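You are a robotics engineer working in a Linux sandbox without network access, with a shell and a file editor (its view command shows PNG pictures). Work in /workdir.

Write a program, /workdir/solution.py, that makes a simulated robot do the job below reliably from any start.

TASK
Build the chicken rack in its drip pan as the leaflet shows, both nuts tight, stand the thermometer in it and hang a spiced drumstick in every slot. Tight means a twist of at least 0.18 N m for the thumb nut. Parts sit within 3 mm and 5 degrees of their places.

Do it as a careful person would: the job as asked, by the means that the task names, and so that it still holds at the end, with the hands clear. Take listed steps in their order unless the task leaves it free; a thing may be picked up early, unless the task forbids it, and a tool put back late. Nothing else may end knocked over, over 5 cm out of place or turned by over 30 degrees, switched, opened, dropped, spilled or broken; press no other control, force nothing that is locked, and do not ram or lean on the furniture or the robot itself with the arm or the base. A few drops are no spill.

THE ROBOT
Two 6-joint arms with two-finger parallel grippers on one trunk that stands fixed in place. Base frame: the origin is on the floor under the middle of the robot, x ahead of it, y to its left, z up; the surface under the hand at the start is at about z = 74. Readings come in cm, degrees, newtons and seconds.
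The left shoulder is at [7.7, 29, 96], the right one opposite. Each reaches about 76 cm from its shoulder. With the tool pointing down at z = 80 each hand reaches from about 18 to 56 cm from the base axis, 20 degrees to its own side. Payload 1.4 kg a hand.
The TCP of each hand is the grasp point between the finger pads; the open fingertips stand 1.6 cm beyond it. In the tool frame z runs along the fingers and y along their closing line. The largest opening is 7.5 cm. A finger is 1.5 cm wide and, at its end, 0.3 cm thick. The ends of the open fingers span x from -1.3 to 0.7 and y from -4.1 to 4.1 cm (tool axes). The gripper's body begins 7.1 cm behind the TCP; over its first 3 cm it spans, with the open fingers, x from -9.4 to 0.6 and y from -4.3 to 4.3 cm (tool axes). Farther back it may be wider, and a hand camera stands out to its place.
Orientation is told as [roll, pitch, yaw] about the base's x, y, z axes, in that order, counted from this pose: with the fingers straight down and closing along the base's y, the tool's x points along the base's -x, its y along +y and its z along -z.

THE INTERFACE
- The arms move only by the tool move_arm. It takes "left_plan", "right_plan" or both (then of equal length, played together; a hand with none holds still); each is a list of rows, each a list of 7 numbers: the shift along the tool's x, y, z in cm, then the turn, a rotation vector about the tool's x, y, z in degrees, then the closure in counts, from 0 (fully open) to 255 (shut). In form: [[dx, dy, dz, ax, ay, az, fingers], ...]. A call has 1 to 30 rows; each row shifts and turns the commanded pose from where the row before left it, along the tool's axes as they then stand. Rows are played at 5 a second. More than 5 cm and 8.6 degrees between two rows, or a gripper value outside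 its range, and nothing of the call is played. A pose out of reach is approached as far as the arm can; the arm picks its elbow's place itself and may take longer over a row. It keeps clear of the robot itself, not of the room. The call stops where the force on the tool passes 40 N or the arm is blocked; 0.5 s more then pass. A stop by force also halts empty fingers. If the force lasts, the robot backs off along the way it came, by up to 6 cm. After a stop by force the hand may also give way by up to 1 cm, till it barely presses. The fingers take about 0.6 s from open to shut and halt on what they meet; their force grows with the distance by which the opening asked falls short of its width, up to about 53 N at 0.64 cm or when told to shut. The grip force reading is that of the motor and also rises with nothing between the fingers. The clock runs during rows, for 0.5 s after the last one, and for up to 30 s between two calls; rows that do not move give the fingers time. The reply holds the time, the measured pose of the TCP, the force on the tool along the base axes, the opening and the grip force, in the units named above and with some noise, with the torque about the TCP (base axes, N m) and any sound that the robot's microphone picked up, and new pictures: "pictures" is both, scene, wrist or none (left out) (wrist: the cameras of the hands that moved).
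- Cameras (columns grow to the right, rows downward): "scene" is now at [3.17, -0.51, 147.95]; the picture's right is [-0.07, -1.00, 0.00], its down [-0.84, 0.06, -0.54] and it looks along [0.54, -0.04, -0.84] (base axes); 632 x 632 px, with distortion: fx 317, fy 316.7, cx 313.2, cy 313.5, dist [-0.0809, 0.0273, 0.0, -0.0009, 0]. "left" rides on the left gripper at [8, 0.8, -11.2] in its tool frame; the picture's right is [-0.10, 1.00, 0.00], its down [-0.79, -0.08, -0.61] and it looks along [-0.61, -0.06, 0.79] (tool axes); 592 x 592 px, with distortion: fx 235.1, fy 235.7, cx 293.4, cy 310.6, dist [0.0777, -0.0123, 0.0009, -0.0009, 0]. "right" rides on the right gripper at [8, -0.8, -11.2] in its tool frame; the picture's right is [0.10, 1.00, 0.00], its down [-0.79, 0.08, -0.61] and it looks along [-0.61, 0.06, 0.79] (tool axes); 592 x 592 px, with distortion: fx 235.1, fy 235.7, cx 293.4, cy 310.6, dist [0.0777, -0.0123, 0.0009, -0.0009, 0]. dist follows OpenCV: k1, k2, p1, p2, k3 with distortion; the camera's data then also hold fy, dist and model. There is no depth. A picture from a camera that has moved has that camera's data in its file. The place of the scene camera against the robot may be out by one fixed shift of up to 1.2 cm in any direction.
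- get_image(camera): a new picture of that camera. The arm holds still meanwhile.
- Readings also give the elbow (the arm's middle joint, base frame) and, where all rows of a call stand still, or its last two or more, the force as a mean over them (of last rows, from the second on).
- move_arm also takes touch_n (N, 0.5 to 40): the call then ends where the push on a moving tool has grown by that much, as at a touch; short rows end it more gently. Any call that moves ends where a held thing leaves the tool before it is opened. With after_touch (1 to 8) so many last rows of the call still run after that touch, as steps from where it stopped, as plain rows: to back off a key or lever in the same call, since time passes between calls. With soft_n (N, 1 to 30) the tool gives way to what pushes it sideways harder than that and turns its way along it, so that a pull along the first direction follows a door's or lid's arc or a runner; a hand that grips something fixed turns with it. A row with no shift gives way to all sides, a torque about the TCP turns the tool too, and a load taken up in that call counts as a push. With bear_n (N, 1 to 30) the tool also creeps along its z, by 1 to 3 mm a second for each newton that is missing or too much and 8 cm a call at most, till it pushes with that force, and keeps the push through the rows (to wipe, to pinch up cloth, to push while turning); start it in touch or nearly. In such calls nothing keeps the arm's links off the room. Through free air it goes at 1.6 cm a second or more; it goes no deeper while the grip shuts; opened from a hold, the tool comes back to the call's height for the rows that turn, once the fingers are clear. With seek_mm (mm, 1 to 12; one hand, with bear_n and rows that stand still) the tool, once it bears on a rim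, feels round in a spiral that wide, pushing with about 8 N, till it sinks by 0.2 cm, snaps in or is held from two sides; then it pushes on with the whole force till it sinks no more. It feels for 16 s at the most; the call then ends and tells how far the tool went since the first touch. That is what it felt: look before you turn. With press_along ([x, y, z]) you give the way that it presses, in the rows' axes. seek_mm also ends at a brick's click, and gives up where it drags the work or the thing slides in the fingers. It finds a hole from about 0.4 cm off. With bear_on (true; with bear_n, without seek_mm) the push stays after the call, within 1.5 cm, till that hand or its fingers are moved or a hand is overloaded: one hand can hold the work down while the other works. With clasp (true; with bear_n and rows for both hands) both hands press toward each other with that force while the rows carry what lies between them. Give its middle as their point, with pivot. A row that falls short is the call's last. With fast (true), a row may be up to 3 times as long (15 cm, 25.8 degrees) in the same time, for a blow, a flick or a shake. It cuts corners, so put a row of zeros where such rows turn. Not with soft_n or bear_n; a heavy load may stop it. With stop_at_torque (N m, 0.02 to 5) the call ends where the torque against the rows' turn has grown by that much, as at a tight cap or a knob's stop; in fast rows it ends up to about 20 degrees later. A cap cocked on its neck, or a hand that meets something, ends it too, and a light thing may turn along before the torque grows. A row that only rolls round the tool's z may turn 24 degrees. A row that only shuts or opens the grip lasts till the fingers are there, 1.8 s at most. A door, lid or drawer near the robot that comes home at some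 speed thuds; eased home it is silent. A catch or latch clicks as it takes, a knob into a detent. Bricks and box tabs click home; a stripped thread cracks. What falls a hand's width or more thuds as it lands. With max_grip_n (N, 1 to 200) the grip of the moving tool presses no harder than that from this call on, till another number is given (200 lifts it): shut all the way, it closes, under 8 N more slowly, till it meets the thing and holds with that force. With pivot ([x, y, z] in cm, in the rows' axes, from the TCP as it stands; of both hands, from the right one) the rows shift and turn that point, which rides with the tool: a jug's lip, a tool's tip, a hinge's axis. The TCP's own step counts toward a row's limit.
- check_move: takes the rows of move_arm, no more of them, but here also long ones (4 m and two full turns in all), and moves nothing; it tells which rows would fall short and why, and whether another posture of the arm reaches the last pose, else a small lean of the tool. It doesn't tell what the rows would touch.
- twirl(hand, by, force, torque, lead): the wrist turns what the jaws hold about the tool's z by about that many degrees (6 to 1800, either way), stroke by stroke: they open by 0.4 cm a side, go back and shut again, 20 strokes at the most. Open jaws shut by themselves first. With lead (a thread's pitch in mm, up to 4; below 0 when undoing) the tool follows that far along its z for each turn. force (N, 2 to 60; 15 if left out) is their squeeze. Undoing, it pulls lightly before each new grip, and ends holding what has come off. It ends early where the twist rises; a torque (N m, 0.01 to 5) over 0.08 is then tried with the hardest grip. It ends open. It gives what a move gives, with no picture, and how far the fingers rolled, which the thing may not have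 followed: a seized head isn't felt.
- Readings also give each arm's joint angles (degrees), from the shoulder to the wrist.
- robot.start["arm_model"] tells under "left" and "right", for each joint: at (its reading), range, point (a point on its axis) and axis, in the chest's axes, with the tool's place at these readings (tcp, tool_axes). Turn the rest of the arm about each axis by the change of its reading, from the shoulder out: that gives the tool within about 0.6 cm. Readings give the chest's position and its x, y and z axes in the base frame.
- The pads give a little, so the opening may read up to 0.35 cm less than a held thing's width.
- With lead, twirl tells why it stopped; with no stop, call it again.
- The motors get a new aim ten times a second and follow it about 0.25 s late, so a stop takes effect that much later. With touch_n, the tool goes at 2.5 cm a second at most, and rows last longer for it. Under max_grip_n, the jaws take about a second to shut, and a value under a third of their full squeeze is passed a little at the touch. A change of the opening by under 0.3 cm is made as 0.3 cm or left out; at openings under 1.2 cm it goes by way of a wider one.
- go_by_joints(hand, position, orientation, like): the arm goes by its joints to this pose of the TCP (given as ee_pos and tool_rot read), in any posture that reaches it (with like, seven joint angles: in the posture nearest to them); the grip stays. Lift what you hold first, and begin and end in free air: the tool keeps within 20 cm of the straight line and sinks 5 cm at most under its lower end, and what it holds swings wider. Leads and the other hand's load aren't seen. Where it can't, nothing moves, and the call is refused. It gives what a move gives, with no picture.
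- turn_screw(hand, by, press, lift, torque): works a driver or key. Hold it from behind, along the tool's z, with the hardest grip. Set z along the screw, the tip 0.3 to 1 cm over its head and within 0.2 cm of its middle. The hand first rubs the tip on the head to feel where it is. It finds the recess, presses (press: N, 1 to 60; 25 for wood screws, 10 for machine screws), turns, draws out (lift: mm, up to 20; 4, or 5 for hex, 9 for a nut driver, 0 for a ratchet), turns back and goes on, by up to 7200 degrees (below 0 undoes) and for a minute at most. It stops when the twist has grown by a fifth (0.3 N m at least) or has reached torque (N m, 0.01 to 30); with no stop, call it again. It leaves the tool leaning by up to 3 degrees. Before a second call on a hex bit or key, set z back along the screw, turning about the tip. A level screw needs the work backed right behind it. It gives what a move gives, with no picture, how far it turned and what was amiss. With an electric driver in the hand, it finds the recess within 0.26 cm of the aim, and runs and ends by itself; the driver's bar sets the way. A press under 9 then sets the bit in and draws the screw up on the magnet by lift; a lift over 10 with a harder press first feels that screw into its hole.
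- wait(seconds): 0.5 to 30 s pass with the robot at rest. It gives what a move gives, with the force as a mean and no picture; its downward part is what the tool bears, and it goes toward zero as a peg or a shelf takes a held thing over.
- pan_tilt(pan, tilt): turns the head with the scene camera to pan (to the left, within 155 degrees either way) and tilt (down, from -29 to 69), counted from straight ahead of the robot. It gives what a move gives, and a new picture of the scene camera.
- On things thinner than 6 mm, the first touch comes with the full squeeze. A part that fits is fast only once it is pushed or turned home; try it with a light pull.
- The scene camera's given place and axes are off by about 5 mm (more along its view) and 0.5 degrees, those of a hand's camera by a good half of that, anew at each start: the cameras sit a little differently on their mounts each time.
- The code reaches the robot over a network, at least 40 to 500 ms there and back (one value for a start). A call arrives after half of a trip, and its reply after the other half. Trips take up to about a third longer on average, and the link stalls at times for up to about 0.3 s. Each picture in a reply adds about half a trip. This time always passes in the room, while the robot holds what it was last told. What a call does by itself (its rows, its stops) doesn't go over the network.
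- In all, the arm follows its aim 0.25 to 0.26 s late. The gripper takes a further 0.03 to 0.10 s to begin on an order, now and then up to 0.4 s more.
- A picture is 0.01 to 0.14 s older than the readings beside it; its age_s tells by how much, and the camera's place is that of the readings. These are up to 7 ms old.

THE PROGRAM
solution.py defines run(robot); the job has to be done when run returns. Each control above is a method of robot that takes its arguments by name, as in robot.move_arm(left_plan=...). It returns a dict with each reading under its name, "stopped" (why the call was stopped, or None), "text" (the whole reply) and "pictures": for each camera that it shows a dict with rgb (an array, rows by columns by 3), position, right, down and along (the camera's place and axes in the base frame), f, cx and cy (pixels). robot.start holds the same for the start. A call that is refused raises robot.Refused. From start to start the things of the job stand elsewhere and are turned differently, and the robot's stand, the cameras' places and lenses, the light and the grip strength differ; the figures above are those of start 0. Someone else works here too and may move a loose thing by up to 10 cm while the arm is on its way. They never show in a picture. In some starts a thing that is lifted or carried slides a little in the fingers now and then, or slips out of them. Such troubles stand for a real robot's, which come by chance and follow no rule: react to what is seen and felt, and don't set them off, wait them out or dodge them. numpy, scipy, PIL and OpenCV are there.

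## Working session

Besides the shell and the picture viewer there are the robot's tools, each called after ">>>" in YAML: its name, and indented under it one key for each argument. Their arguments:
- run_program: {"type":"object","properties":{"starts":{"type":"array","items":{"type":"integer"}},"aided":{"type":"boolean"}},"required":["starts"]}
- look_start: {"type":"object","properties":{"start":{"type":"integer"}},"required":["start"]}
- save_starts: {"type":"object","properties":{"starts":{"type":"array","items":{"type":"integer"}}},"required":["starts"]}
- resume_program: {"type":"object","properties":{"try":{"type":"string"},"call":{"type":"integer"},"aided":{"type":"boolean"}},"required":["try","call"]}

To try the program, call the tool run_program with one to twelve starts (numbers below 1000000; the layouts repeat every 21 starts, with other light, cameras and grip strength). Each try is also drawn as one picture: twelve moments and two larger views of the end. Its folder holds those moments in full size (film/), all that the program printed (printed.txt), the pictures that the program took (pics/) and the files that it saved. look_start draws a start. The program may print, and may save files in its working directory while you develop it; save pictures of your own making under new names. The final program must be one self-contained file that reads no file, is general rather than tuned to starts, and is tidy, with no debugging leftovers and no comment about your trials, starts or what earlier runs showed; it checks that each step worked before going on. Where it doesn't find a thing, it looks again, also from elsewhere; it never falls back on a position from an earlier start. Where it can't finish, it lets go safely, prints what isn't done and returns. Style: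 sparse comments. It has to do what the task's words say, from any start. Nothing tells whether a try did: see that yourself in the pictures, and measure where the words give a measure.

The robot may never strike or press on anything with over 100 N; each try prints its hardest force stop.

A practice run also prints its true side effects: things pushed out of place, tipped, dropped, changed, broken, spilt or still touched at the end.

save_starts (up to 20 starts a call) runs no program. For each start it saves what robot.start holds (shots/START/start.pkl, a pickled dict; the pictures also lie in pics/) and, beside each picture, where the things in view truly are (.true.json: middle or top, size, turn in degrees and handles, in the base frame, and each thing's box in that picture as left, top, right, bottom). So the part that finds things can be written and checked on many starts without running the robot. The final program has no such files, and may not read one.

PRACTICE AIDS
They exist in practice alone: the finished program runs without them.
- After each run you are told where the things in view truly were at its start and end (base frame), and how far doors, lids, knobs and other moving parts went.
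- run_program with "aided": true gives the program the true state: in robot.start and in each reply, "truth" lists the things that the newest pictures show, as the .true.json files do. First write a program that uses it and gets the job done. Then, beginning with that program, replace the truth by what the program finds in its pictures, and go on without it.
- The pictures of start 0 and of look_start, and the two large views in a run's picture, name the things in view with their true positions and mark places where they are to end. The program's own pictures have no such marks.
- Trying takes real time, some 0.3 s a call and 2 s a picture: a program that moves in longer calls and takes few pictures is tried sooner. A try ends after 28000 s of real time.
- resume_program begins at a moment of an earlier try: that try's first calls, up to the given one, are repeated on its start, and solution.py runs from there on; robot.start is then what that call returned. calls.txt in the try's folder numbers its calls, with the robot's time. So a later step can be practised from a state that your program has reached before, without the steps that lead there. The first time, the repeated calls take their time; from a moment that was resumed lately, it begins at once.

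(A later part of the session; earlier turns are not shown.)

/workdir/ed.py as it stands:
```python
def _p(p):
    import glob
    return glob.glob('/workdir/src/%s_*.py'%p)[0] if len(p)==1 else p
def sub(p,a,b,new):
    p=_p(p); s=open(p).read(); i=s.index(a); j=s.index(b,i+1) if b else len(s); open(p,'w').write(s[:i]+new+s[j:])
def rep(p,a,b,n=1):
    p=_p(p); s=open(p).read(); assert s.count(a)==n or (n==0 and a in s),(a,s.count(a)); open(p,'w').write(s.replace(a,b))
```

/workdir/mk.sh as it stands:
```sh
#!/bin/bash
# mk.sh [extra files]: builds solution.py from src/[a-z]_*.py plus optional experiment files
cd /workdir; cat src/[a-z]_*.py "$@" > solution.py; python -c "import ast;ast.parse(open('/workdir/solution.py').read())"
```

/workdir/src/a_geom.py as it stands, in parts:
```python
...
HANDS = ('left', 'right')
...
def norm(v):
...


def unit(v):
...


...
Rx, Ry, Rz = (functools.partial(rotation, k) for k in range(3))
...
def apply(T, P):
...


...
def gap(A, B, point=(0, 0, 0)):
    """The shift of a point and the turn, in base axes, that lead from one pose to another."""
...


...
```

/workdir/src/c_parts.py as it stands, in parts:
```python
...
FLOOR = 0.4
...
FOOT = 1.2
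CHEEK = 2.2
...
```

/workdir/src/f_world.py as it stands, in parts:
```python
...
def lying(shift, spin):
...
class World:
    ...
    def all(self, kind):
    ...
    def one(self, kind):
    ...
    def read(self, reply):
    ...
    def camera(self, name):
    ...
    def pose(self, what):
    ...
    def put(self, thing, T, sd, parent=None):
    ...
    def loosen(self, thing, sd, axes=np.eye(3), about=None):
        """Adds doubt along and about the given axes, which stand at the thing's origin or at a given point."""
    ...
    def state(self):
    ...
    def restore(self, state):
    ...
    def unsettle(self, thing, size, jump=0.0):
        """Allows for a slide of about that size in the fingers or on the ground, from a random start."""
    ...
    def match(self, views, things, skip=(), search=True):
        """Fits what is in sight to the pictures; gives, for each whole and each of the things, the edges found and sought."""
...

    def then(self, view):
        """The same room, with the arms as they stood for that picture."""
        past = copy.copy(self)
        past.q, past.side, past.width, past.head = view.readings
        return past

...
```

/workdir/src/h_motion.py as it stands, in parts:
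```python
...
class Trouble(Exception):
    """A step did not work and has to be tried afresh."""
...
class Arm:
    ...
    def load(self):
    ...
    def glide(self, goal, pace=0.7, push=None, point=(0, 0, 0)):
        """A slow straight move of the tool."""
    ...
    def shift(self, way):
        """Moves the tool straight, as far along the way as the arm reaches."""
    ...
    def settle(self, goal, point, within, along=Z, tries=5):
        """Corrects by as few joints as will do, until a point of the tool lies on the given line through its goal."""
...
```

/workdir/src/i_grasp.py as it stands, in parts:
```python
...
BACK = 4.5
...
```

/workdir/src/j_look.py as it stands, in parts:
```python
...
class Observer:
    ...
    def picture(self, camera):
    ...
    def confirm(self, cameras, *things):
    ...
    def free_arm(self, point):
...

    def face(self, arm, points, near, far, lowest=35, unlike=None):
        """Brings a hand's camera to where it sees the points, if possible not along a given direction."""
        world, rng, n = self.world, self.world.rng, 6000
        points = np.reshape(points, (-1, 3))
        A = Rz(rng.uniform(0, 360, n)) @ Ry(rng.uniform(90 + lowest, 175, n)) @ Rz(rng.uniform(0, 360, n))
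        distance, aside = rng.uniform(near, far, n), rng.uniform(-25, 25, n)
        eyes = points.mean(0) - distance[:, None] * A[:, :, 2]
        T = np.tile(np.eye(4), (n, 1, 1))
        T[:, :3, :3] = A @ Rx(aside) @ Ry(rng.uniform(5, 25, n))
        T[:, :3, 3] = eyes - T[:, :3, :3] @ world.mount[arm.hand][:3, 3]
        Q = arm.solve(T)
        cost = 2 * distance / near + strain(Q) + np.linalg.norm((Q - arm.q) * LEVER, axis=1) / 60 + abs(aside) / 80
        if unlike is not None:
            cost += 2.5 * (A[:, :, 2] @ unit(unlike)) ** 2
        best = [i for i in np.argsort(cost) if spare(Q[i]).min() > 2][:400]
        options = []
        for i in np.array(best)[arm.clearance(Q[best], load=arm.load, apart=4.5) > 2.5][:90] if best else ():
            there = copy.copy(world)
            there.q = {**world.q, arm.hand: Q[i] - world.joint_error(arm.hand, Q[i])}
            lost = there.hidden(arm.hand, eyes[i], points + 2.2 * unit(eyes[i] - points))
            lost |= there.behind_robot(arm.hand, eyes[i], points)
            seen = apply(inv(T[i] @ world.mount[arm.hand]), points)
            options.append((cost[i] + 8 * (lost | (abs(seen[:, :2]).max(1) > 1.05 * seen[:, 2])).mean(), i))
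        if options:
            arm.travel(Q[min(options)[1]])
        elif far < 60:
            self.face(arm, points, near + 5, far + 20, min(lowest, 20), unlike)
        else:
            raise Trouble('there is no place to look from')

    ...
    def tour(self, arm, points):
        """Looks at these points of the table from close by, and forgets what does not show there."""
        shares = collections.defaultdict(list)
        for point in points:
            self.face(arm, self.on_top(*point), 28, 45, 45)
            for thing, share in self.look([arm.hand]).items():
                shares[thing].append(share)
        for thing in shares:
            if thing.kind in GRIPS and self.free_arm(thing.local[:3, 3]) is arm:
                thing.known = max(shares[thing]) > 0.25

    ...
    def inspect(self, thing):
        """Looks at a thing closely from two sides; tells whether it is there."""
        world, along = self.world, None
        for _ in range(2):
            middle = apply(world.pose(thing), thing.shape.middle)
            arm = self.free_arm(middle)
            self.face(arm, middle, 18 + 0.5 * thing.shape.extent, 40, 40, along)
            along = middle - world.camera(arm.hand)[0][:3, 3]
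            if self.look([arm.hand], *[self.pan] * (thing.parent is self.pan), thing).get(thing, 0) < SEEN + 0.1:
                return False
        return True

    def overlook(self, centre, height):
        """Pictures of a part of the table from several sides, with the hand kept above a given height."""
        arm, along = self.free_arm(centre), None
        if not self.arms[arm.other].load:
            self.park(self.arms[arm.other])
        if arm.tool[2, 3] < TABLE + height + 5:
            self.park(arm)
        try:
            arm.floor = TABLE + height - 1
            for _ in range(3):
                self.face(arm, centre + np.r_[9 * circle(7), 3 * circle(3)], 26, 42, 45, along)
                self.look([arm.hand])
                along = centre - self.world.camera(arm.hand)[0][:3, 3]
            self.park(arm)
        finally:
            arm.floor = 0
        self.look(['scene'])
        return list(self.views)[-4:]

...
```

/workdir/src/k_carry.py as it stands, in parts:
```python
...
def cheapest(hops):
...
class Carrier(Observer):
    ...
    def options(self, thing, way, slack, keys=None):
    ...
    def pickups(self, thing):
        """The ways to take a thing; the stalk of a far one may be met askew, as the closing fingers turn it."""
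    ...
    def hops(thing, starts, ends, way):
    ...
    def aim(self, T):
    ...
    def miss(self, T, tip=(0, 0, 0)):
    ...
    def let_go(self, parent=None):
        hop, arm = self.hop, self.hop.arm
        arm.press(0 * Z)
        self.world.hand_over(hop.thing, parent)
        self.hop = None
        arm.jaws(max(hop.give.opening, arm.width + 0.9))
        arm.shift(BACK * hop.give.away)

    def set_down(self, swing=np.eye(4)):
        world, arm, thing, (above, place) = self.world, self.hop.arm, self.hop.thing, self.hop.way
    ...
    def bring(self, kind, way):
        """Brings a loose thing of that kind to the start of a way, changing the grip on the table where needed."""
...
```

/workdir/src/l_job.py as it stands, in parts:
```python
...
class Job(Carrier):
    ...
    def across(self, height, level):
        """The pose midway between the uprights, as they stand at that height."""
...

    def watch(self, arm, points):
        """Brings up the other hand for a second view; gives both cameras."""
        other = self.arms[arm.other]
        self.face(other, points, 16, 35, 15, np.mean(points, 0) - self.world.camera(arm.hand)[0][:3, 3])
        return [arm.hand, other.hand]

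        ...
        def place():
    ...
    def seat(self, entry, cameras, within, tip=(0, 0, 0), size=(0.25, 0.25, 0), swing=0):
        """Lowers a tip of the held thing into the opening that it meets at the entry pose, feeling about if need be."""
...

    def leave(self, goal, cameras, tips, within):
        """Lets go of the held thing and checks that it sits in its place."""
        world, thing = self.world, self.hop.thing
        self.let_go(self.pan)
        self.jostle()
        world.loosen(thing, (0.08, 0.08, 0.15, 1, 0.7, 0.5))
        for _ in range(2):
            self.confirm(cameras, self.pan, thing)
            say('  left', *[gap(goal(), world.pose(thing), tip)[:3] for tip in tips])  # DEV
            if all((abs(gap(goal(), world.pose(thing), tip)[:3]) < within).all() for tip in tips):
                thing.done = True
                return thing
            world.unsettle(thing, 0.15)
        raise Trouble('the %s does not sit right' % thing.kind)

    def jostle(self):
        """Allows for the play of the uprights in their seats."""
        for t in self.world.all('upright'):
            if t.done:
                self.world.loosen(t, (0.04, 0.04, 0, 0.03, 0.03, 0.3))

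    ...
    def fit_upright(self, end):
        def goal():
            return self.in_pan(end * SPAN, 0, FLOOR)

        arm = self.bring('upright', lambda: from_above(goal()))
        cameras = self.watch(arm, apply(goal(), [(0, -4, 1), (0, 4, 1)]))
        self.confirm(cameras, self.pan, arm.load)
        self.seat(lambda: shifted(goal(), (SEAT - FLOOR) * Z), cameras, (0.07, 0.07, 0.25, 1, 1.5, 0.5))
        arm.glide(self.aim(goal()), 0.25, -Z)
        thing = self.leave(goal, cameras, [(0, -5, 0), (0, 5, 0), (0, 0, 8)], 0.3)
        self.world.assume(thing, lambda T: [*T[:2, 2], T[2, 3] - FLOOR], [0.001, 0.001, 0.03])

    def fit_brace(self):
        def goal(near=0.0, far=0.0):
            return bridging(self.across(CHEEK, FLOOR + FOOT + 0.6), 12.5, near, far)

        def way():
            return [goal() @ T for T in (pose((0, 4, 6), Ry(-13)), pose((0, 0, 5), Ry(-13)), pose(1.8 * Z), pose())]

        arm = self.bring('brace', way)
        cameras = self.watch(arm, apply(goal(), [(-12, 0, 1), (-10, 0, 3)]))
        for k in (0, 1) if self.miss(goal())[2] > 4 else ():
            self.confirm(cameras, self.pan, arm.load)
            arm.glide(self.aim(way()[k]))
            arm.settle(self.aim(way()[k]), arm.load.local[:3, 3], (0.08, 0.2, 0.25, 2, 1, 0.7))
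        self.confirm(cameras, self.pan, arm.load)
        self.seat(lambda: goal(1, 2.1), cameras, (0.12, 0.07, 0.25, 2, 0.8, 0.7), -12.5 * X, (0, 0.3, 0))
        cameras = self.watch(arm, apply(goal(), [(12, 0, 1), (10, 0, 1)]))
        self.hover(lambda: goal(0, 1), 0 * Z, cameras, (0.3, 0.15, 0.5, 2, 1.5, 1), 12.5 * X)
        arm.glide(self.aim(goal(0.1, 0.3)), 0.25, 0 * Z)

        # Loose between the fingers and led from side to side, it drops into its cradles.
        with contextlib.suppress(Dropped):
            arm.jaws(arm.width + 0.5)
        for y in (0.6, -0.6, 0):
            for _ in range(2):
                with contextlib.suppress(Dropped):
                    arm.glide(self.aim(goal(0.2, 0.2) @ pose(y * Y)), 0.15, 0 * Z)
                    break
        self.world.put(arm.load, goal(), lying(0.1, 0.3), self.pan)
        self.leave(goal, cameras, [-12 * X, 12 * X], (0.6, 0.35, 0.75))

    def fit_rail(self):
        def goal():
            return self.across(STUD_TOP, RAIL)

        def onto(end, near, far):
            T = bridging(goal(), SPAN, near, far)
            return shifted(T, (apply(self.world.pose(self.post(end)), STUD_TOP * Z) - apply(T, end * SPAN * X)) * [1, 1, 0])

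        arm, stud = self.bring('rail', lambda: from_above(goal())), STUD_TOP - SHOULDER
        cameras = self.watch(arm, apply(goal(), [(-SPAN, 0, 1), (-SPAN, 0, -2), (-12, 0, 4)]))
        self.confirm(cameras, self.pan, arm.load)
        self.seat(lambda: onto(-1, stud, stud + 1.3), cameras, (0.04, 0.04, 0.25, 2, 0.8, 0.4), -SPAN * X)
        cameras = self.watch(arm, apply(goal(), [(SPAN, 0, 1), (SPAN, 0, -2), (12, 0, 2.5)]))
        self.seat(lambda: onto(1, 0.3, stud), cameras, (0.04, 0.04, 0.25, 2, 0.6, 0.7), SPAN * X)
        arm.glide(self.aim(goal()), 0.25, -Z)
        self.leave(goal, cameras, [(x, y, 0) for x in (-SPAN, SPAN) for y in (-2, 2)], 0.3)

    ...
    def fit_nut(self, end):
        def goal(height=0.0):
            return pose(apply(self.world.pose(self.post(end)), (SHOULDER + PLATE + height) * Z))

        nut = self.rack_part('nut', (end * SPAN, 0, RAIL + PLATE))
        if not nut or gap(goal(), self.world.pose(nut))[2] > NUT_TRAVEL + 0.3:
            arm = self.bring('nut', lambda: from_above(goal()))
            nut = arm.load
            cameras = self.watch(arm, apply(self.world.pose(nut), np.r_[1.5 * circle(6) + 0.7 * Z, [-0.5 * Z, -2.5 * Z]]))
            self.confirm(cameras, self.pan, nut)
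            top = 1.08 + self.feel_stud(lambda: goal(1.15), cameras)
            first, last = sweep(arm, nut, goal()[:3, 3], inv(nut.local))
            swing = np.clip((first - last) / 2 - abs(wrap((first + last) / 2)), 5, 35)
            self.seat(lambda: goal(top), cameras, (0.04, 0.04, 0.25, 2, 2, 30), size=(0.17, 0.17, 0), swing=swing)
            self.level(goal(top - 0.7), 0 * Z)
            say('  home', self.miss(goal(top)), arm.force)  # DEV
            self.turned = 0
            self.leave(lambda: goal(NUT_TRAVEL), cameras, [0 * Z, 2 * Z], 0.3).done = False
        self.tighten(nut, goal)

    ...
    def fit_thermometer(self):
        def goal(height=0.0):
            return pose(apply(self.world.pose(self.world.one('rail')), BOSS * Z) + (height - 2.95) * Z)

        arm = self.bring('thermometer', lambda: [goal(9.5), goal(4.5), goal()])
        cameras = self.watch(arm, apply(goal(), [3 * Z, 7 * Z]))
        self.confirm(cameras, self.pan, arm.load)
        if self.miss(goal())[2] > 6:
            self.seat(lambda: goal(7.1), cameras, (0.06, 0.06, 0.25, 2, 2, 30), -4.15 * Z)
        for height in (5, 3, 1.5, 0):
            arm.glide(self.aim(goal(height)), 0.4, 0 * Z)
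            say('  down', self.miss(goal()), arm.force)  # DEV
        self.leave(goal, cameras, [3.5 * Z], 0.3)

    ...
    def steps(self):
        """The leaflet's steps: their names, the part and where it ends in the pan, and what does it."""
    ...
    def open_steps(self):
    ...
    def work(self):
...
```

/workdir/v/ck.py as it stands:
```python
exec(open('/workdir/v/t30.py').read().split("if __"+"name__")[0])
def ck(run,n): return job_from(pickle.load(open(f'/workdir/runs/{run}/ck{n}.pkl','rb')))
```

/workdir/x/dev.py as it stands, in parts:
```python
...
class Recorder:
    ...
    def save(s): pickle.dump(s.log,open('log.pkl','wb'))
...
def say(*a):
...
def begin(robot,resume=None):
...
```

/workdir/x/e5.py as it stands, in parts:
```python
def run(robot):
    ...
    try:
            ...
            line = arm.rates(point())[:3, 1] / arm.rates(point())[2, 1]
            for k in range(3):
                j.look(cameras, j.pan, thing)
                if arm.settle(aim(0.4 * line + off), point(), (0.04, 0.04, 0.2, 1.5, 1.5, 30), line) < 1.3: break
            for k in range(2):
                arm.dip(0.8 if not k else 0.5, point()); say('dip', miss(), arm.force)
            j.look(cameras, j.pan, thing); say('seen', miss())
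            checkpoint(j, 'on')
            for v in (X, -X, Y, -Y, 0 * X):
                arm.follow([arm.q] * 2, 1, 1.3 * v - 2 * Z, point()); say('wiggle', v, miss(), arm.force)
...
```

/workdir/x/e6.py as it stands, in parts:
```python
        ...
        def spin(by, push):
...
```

View /workdir/v/a.png

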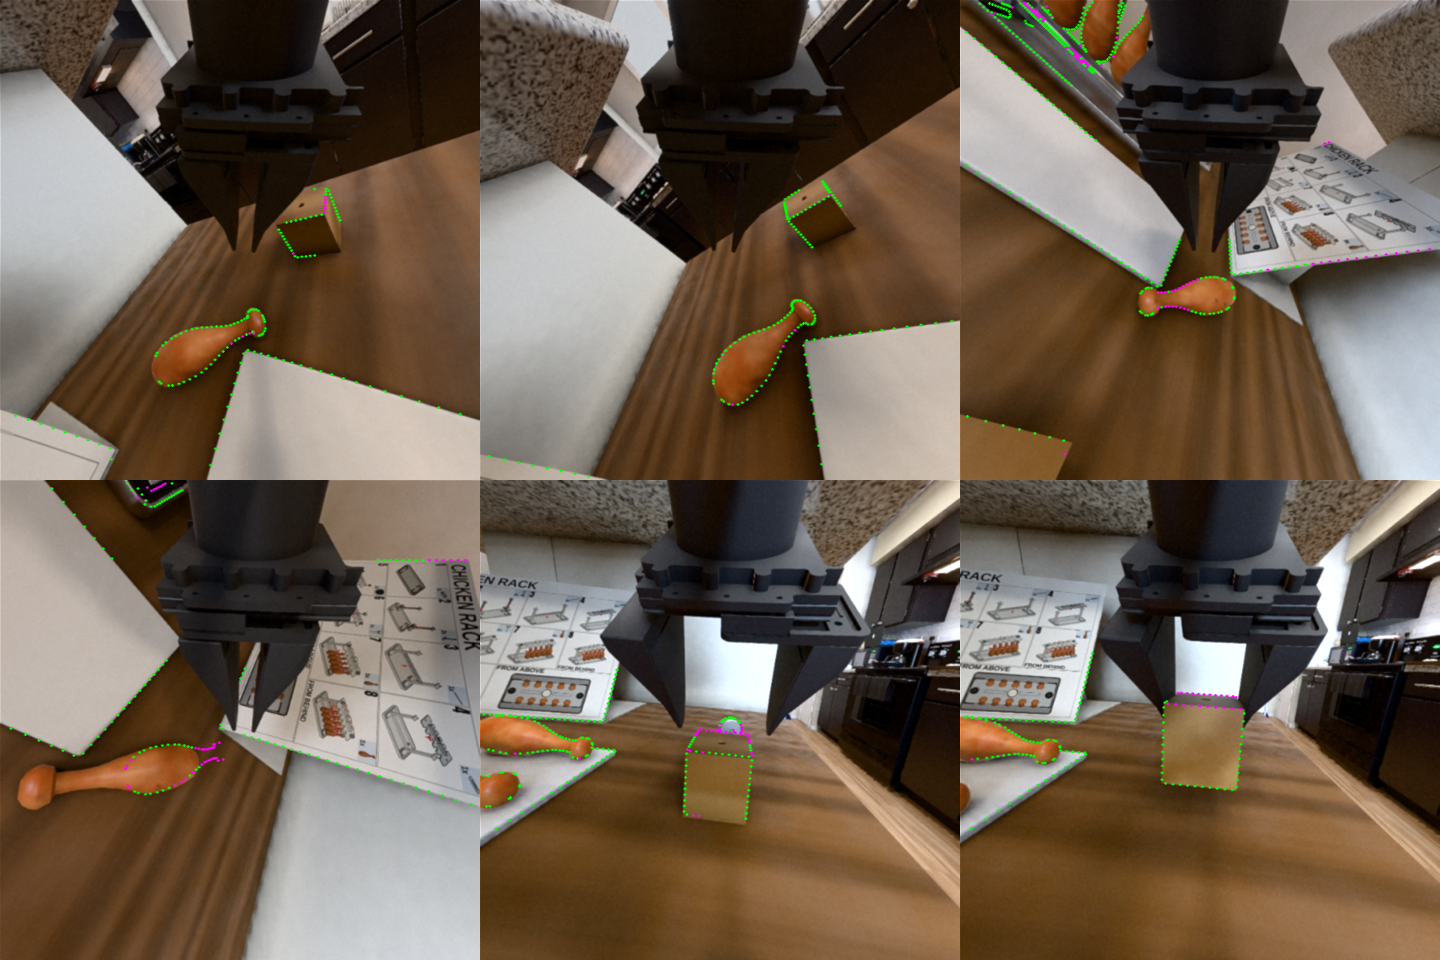

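```bash
cd /workdir; cat > v/t47.py <<'E'
exec(open("/workdir/v/ck.py").read())
import glob
for d in sorted(glob.glob('/workdir/runs/03[03]_start*')):
    n=[l.split()[0] for l in open(d+'/dbg.txt') if 'STEP the brace' in l][0]
    j,w=ck(d.split('/')[-1],n); t=w.one('brace'); G=j.across(CHEEK, FLOOR + FOOT + 0.6); st=j.pickups(t); out=[]
    for p in (13,18,21):
        h=12.85*math.sin(math.radians(p))+2.0
        way=[G@T for T in (pose((0,4,h+1),Ry(-p)),pose((0,0,h),Ry(-p)),pose(1.8*Z),pose())]
        hop=cheapest(j.hops(t,st,j.options(t,way,1.0),way))
        out.append('%.1f x%.0f lean%.0f'%(hop.cost,(hop.give.spin@hop.grip.pose)[0,3],math.degrees(math.asin((hop.give.spin@hop.grip.pose)[0,2]))) if hop else '-')
    print(d[-11:],w.pose(j.pan)[:2,3].round(),out)
E
v/py v/t47.py
```

```text
030_start13 [44. -3.] ['5.7 x5 lean40', '6.0 x8 lean40', '6.0 x8 lean40']
030_start15 [46. -4.] ['4.7 x5 lean24', '6.0 x8 lean40', '6.0 x8 lean40']
030_start16 [40. -4.] ['4.7 x5 lean24', '6.0 x8 lean40', '6.0 x8 lean40']
030_start17 [44. -4.] ['5.7 x5 lean40', '6.0 x8 lean40', '6.0 x8 lean40']
030_start22 [44. -5.] ['5.9 x8 lean40', '5.9 x8 lean40', '5.9 x8 lean40']
030_start25 [36. -5.] ['4.7 x5 lean24', '5.7 x0 lean0', '6.6 x8 lean40']
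030_start26 [44. -4.] ['4.8 x5 lean24', '5.9 x8 lean40', '5.9 x8 lean40']
/030_start3 [ 44. -10.] ['5.7 x5 lean40', '7.4 x8 lean40', '7.4 x8 lean40']
030_start31 [44. -2.] ['4.8 x5 lean24', '6.0 x8 lean40', '6.0 x8 lean40']
030_start32 [44. -1.] ['4.7 x5 lean24', '6.0 x8 lean40', '6.0 x8 lean40']
030_start35 [43. -1.] ['4.7 x5 lean24', '6.0 x8 lean40', '6.0 x8 lean40']
/030_start6 [43. -1.] ['4.7 x5 lean24', '6.0 x8 lean40', '6.0 x8 lean40']
033_start14 [43. -1.] ['4.7 x5 lean24', '5.9 x8 lean40', '5.9 x8 lean40']
033_start18 [37. -1.] ['4.8 x5 lean24', '6.0 x8 lean40', '6.0 x8 lean40']
033_start20 [44. -4.] ['4.9 x5 lean24', '6.0 x8 lean40', '6.0 x8 lean40']
033_start23 [39. -5.] ['4.7 x5 lean24', '6.1 x8 lean40', '6.1 x8 lean40']
033_start25 [36. -5.] ['4.7 x5 lean24', '5.8 x3 lean16', '6.7 x8 lean40']
033_start26 [44. -4.] ['4.9 x5 lean24', '6.0 x8 lean40', '6.0 x8 lean40']
/033_start3 [ 44. -10.] ['5.7 x5 lean40', '7.5 x8 lean40', '7.5 x8 lean40']
033_start31 [47. -1.] ['5.5 x5 lean24', '6.0 x8 lean40', '6.0 x8 lean40']
033_start33 [39. -2.] ['4.8 x5 lean24', '6.0 x8 lean40', '6.0 x8 lean40']
033_start40 [39. -2.] ['4.7 x5 lean24', '6.0 x8 lean40', '6.0 x8 lean40']
/033_start6 [43. -1.] ['4.7 x5 lean24', '5.9 x8 lean40', '5.9 x8 lean40']
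/033_start9 [46. -6.] ['5.7 x5 lean40', '6.0 x8 lean40', '6.0 x8 lean40']
```

```bash
cd /workdir; python - <<'E'
s=open('v/t47.py').read()
s=s.replace("(13,18,21)","(13,14,15)").replace("way=[G@T for T in (pose((0,4,h+1),Ry(-p)),pose((0,0,h),Ry(-p)),pose(1.8*Z),pose())]",
"way=[G@pose((x-12.85,0,2),Rz(a)@Ry(-p))@pose(12.85*X) for x,a in ((1.8,10),(.25,8),(.25,0))]+[G@pose(1.8*Z),G]")
open('v/t47.py','w').write(s)
E
v/py v/t47.py | cut -c1-90
```

```text
030_start13 [44. -3.] ['5.1 x5 lean32', '5.2 x5 lean32', '5.5 x5 lean32']
030_start15 [46. -4.] ['4.8 x5 lean24', '5.1 x5 lean24', '6.0 x8 lean40']
030_start16 [40. -4.] ['4.9 x5 lean24', '5.2 x5 lean24', '6.0 x8 lean40']
030_start17 [44. -4.] ['5.1 x5 lean32', '5.2 x5 lean32', '6.0 x8 lean40']
030_start22 [44. -5.] ['5.1 x5 lean32', '5.2 x5 lean32', '5.4 x5 lean32']
030_start25 [36. -5.] ['4.8 x5 lean24', '5.0 x5 lean24', '6.0 x5 lean32']
030_start26 [44. -4.] ['4.9 x5 lean24', '5.1 x5 lean24', '5.4 x5 lean32']
/030_start3 [ 44. -10.] ['7.4 x8 lean40', '7.4 x8 lean40', '7.4 x8 lean40']
030_start31 [44. -2.] ['4.9 x5 lean24', '5.2 x5 lean24', '6.0 x8 lean40']
030_start32 [44. -1.] ['4.8 x5 lean24', '5.1 x5 lean24', '5.5 x5 lean32']
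030_start35 [43. -1.] ['4.8 x5 lean24', '5.1 x5 lean24', '5.5 x5 lean32']
/030_start6 [43. -1.] ['4.8 x5 lean24', '5.1 x5 lean24', '5.5 x5 lean32']
033_start14 [43. -1.] ['4.8 x5 lean24', '5.1 x5 lean24', '5.5 x5 lean32']
033_start18 [37. -1.] ['4.9 x5 lean24', '5.2 x5 lean24', '6.0 x8 lean40']
033_start20 [44. -4.] ['5.0 x5 lean24', '5.2 x5 lean32', '5.5 x5 lean32']
033_start23 [39. -5.] ['4.8 x5 lean24', '5.1 x5 lean24', '6.1 x8 lean40']
033_start25 [36. -5.] ['4.9 x5 lean24', '5.2 x5 lean24', '6.0 x3 lean16']
033_start26 [44. -4.] ['5.0 x5 lean24', '5.2 x5 lean32', '5.5 x5 lean32']
/033_start3 [ 44. -10.] ['7.5 x8 lean40', '7.5 x8 lean40', '7.5 x8 lean40']
033_start31 [47. -1.] ['5.1 x5 lean32', '5.2 x5 lean32', '5.5 x5 lean32']
033_start33 [39. -2.] ['4.9 x5 lean24', '5.2 x5 lean24', '6.0 x8 lean40']
033_start40 [39. -2.] ['4.8 x5 lean24', '5.2 x5 lean24', '6.0 x8 lean40']
/033_start6 [43. -1.] ['4.8 x5 lean24', '5.0 x5 lean24', '5.4 x5 lean32']
/033_start9 [46. -6.] ['5.1 x5 lean32', '5.2 x5 lean32', '5.5 x5 lean32']
```

```bash
cd /workdir; python - <<'E'
exec(open('ed.py').read())
rep('j','''    def face(self, arm, points, near, far, lowest=35, unlike=None):
        """Brings a hand's camera to where it sees the points, if possible not along a given direction."""''','''    def face(self, arm, points, near, far, lowest=35, unlike=()):
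        """Brings a hand's camera to where it sees the points, if possible not along the given directions."""''')
rep('j','''        if unlike is not None:
            cost += 2.5 * (A[:, :, 2] @ unit(unlike)) ** 2
''','''        cost += sum(2.5 * (A[:, :, 2] @ unit(way)) ** 2 for way in unlike)
''')
rep('j',"world, along = self.world, None","world, along = self.world, []")
rep('j',"along = middle - world.camera(arm.hand)[0][:3, 3]","along = [middle - world.camera(arm.hand)[0][:3, 3]]")
rep('j',"arm, along = self.free_arm(centre), None","arm, along = self.free_arm(centre), []")
rep('j',"along = centre - self.world.camera(arm.hand)[0][:3, 3]","along = [centre - self.world.camera(arm.hand)[0][:3, 3]]")
rep('l','''    def watch(self, arm, points):''','''    def watch(self, arm, points, *unlike):''')
rep('l',"np.mean(points, 0) - self.world.camera(arm.hand)[0][:3, 3])","[np.mean(points, 0) - self.world.camera(arm.hand)[0][:3, 3], *unlike])")
rep('l','''        for _ in range(3):
            self.confirm(cameras, self.pan, thing)
            say('  over', self.miss(place(), tip))  # DEV
''','''        for k in range(3):
            before = self.pan.local
            self.confirm(cameras, self.pan, thing)
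            say('  over', self.miss(place(), tip))  # DEV
            if k and norm(gap(before, self.pan.local)) > 0.5 and norm(self.miss(place(), tip)[:2]) > 0.6:
                self.world.unsettle(thing, 0.3)
                raise Trouble('the %s drags the pan along' % thing.kind)
''')
sub('l','    def leave(self','    def jostle(','''    def check(self, thing, goal, cameras, tips, within):
        """Makes sure that a thing sits in its place."""
        world = self.world
        self.jostle()
        world.loosen(thing, (0.08, 0.08, 0.15, 1, 0.7, 0.5))
        for _ in range(2):
            self.confirm(cameras, self.pan, thing)
            say('  left', *[gap(goal(), world.pose(thing), tip)[:3] for tip in tips])  # DEV
            if all((abs(gap(goal(), world.pose(thing), tip)[:3]) < within).all() for tip in tips):
                thing.done = True
                return thing
            world.unsettle(thing, 0.15)
        raise Trouble('the %s does not sit right' % thing.kind)

    def leave(self, goal, cameras, tips):
        return self.check(self.let_go(self.pan), goal, cameras, tips, 0.3)

''')
rep('l',"(0, 0, 8)], 0.3)","(0, 0, 8)])")
rep('l',"for y in (-2, 2)], 0.3)","for y in (-2, 2)])")
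rep('l',"[0 * Z, 2 * Z], 0.3)","[0 * Z, 2 * Z])")
rep('l',"[3.5 * Z], 0.3)","[3.5 * Z])")
rep('k',"        arm.shift(BACK * hop.give.away)\n","        arm.shift(BACK * hop.give.away)\n        return hop.thing\n")
sub('l',"        def way():\n            return [goal() @ T for T in (pose((0, 4, 6)","        self.confirm(cameras, self.pan, arm.load)\n        self.seat(lambda: goal(1, 2.1)",'''        def way():
            """Its near end goes up to the near upright first; the raised far end then swings in."""
            slanted = [pose((x - 12.85, 0, 2), Rz(a) @ Ry(-13)) @ pose(12.85 * X) for x, a in ((1.8, 10), (0.13, 8), (0.13, 0))]
            return [goal() @ T for T in slanted + [pose(1.8 * Z), pose()]]

        arm = self.bring('brace', way)
        cameras = self.watch(arm, apply(goal(), [(-12, 0, 1), (-10, 0, 3)]), Z)
        for k in (1, 2) if self.miss(goal())[2] > 4 else ():
            self.confirm(cameras, self.pan, arm.load)
            arm.glide(self.aim(way()[k]))
            if k == 1:
                arm.settle(self.aim(way()[k]), arm.load.local[:3, 3], (0.1, 0.3, 0.25, 2, 1, 1))
            say('  in', self.miss(way()[k]), arm.force)  # DEV
''')
rep('l',"apply(goal(), [(12, 0, 1), (10, 0, 1)]))","apply(goal(), [(12, 0, 1), (10, 0, 1)]), Z)")
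sub('l',"        self.world.put(arm.load, goal(), lying(0.1, 0.3), self.pan)","    def fit_rail",'''        brace = self.let_go(self.pan)
        self.world.put(brace, goal(), lying(0.1, 0.3), self.pan)
        for looker in (self.arms[arm.other], arm):
            self.face(looker, apply(goal(), np.outer([-11, -6, 0, 6, 11], X)), 20, 35, 25, [X, Z])
        views = [self.picture(hand) for hand in HANDS]
        self.world.match(views, [], [brace])
        self.world.choose(views, brace, [goal(near, far) for near in (0, 1) for far in (0, 1)])
        self.check(brace, goal, HANDS, [-12 * X, 12 * X], (0.6, 0.35, 0.4 + 0.1 * self.retrying))

''')
rep('f','''    def then(self, view):''','''    def choose(self, views, thing, poses):
        """Gives a thing the one of several poses that fits best; the first is the likeliest beforehand."""
        before, others, results = self.state(), [t for t in self.things if t is not thing], []
        for T in poses:
            self.restore(before)
            self.put(thing, T, np.array([0.1, 0.15, 0.08, 1, 0.3, 0.7]), thing.parent)
            found, sought = self.match(views, [thing], others)[thing]
            results.append((found / max(sought, 2.5) + 0.02 * (not results), self.state()))
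        say('  choose', np.array([r[0] for r in results]))  # DEV
        self.restore(max(results, key=lambda result: result[0])[1])

    def then(self, view):''')
E
sed -n '/    def put(self/,/    def assume/p' src/f_world.py; cat x/full.py; ls x
```

```text
    def put(self, thing, T, sd, parent=None):
        thing.local, thing.parent, thing.known = inv(self.pose(parent)) @ T, parent, True
        self.P[thing.slot] = 0
        self.P[:, thing.slot] = 0
        self.loosen(thing, sd)

    def loosen(self, thing, sd, axes=np.eye(3), about=None):
        """Adds doubt along and about the given axes, which stand at the thing's origin or at a given point."""
        T = self.pose(thing)
        A = adjoint(inv(T) @ pose(T[:3, 3] if about is None else about, axes)) * np.asarray(sd, float)
        self.P[thing.slot, thing.slot] += A @ A.T

    def hand_over(self, thing, parent):
        local, J = self.relative(thing, parent)
        self.P[thing.slot] = J @ self.P
        self.P[:, thing.slot] = self.P @ J.T
        thing.local, thing.parent = local, parent

    def respin(self, thing, spin):
        """Turns the frame of a thing that looks the same after that turn."""
        A = adjoint(inv(spin))
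        self.P[thing.slot] = A @ self.P[thing.slot]
        self.P[:, thing.slot] = self.P[:, thing.slot] @ A.T
        thing.local = thing.local @ spin

    def assume(self, thing, miss, sd):

def run(robot):
    r, j = begin(robot); t0=time.time()
    try: j.work()
    except Exception: say(traceback.format_exc()); print(traceback.format_exc()[-100:])
    say('END',list(j.open_steps()),'sim',j.arms['right'].reply['time'],'wall',time.time()-t0); print('open:',len(j.open_steps()))
    r.save()
cal.py
dev.py
e1.py
e2.py
e3.py
e4.py
e5.py
e6.py
e7.py
e8.py
e9.py
final.py
full.py
job.py
```

```bash
cd /workdir; cat > x/e.py <<'E'

def run(robot):
    r, j = begin(robot); t0=time.time(); steps=j.steps; j.steps=lambda: itertools.islice(steps(),3)
    try: j.work()
    except Exception: say(traceback.format_exc()); print(traceback.format_exc()[-100:])
    say('END',list(j.open_steps()),'sim',j.arms['right'].reply['time'],'wall',time.time()-t0); print('open:',len(j.open_steps()))
    r.save()
E
./mk.sh x/dev.py x/full.py; timeout 560 python v/fake.py 4 | tail -5; grep -E "TROUBLE|END|Error|File|find" /tmp/fake/dbg.txt | cut -c1-160 | head -30; ./mk.sh x/dev.py x/e.py
```

```text
open: 13
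109 1045 32.771445751190186
   5 find leaflet 0s 1.00(57,-3)
   5 find board 0s 1.00(33,14) 1.00(36,-26)
   5 find drumstick 0s 1.00(36,-26) 1.00(47,14) 1.00(50,-27) 1.00(19,14)
   5 find pan 0s 1.00(36,-6)
   5 find table 0s 1.00(48,-8)
   5 find rail 0s 1.00(37,29)
   5 find brace 0s 1.00(34,41)
   5 find upright 0s 1.00(30,-46) 1.00(22,-45)
 173 TROUBLE there is no grip on the nut ['fit_nut2427', 'bring2124', 'plan2008']
 173 TROUBLE there is no grip on the nut ['fit_nut2427', 'bring2124', 'plan2008']
 173 TROUBLE there is no grip on the nut ['fit_nut2427', 'bring2124', 'plan2008']
 173 TROUBLE there is no grip on the nut ['fit_nut2427', 'bring2124', 'plan2008']
 173 TROUBLE there is no grip on the nut ['fit_nut2427', 'bring2124', 'plan2008']
 173 TROUBLE there is no grip on the nut ['fit_nut2427', 'bring2124', 'plan2008']
 173 TROUBLE there is no grip on the nut ['fit_nut2427', 'bring2124', 'plan2008']
 177 END ['the near nut', 'the far nut', 'the thermometer', 'drumstick 1', 'drumstick 2', 'drumstick 3', 'drumstick 4', 'drumstick 5', 'drumstick 6', 'drumstick
```

```bash
cd /workdir; sed -i 's/thing.known = max(shares\[thing\]) > 0.25/thing.known \&= bool(max(shares[thing]) > 0.25)/' src/j_look.py; ./mk.sh x/dev.py x/full.py; timeout 560 python v/fake.py 4 | tail -5; grep -E "TROUBLE|END|Error|File" /tmp/fake/dbg.txt | cut -c1-160 | head -30; ./mk.sh x/dev.py x/e.py
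```

```text
open: 0
585 4932 88.56747508049011
 797 END [] sim 1214 wall 88.53386211395264
```

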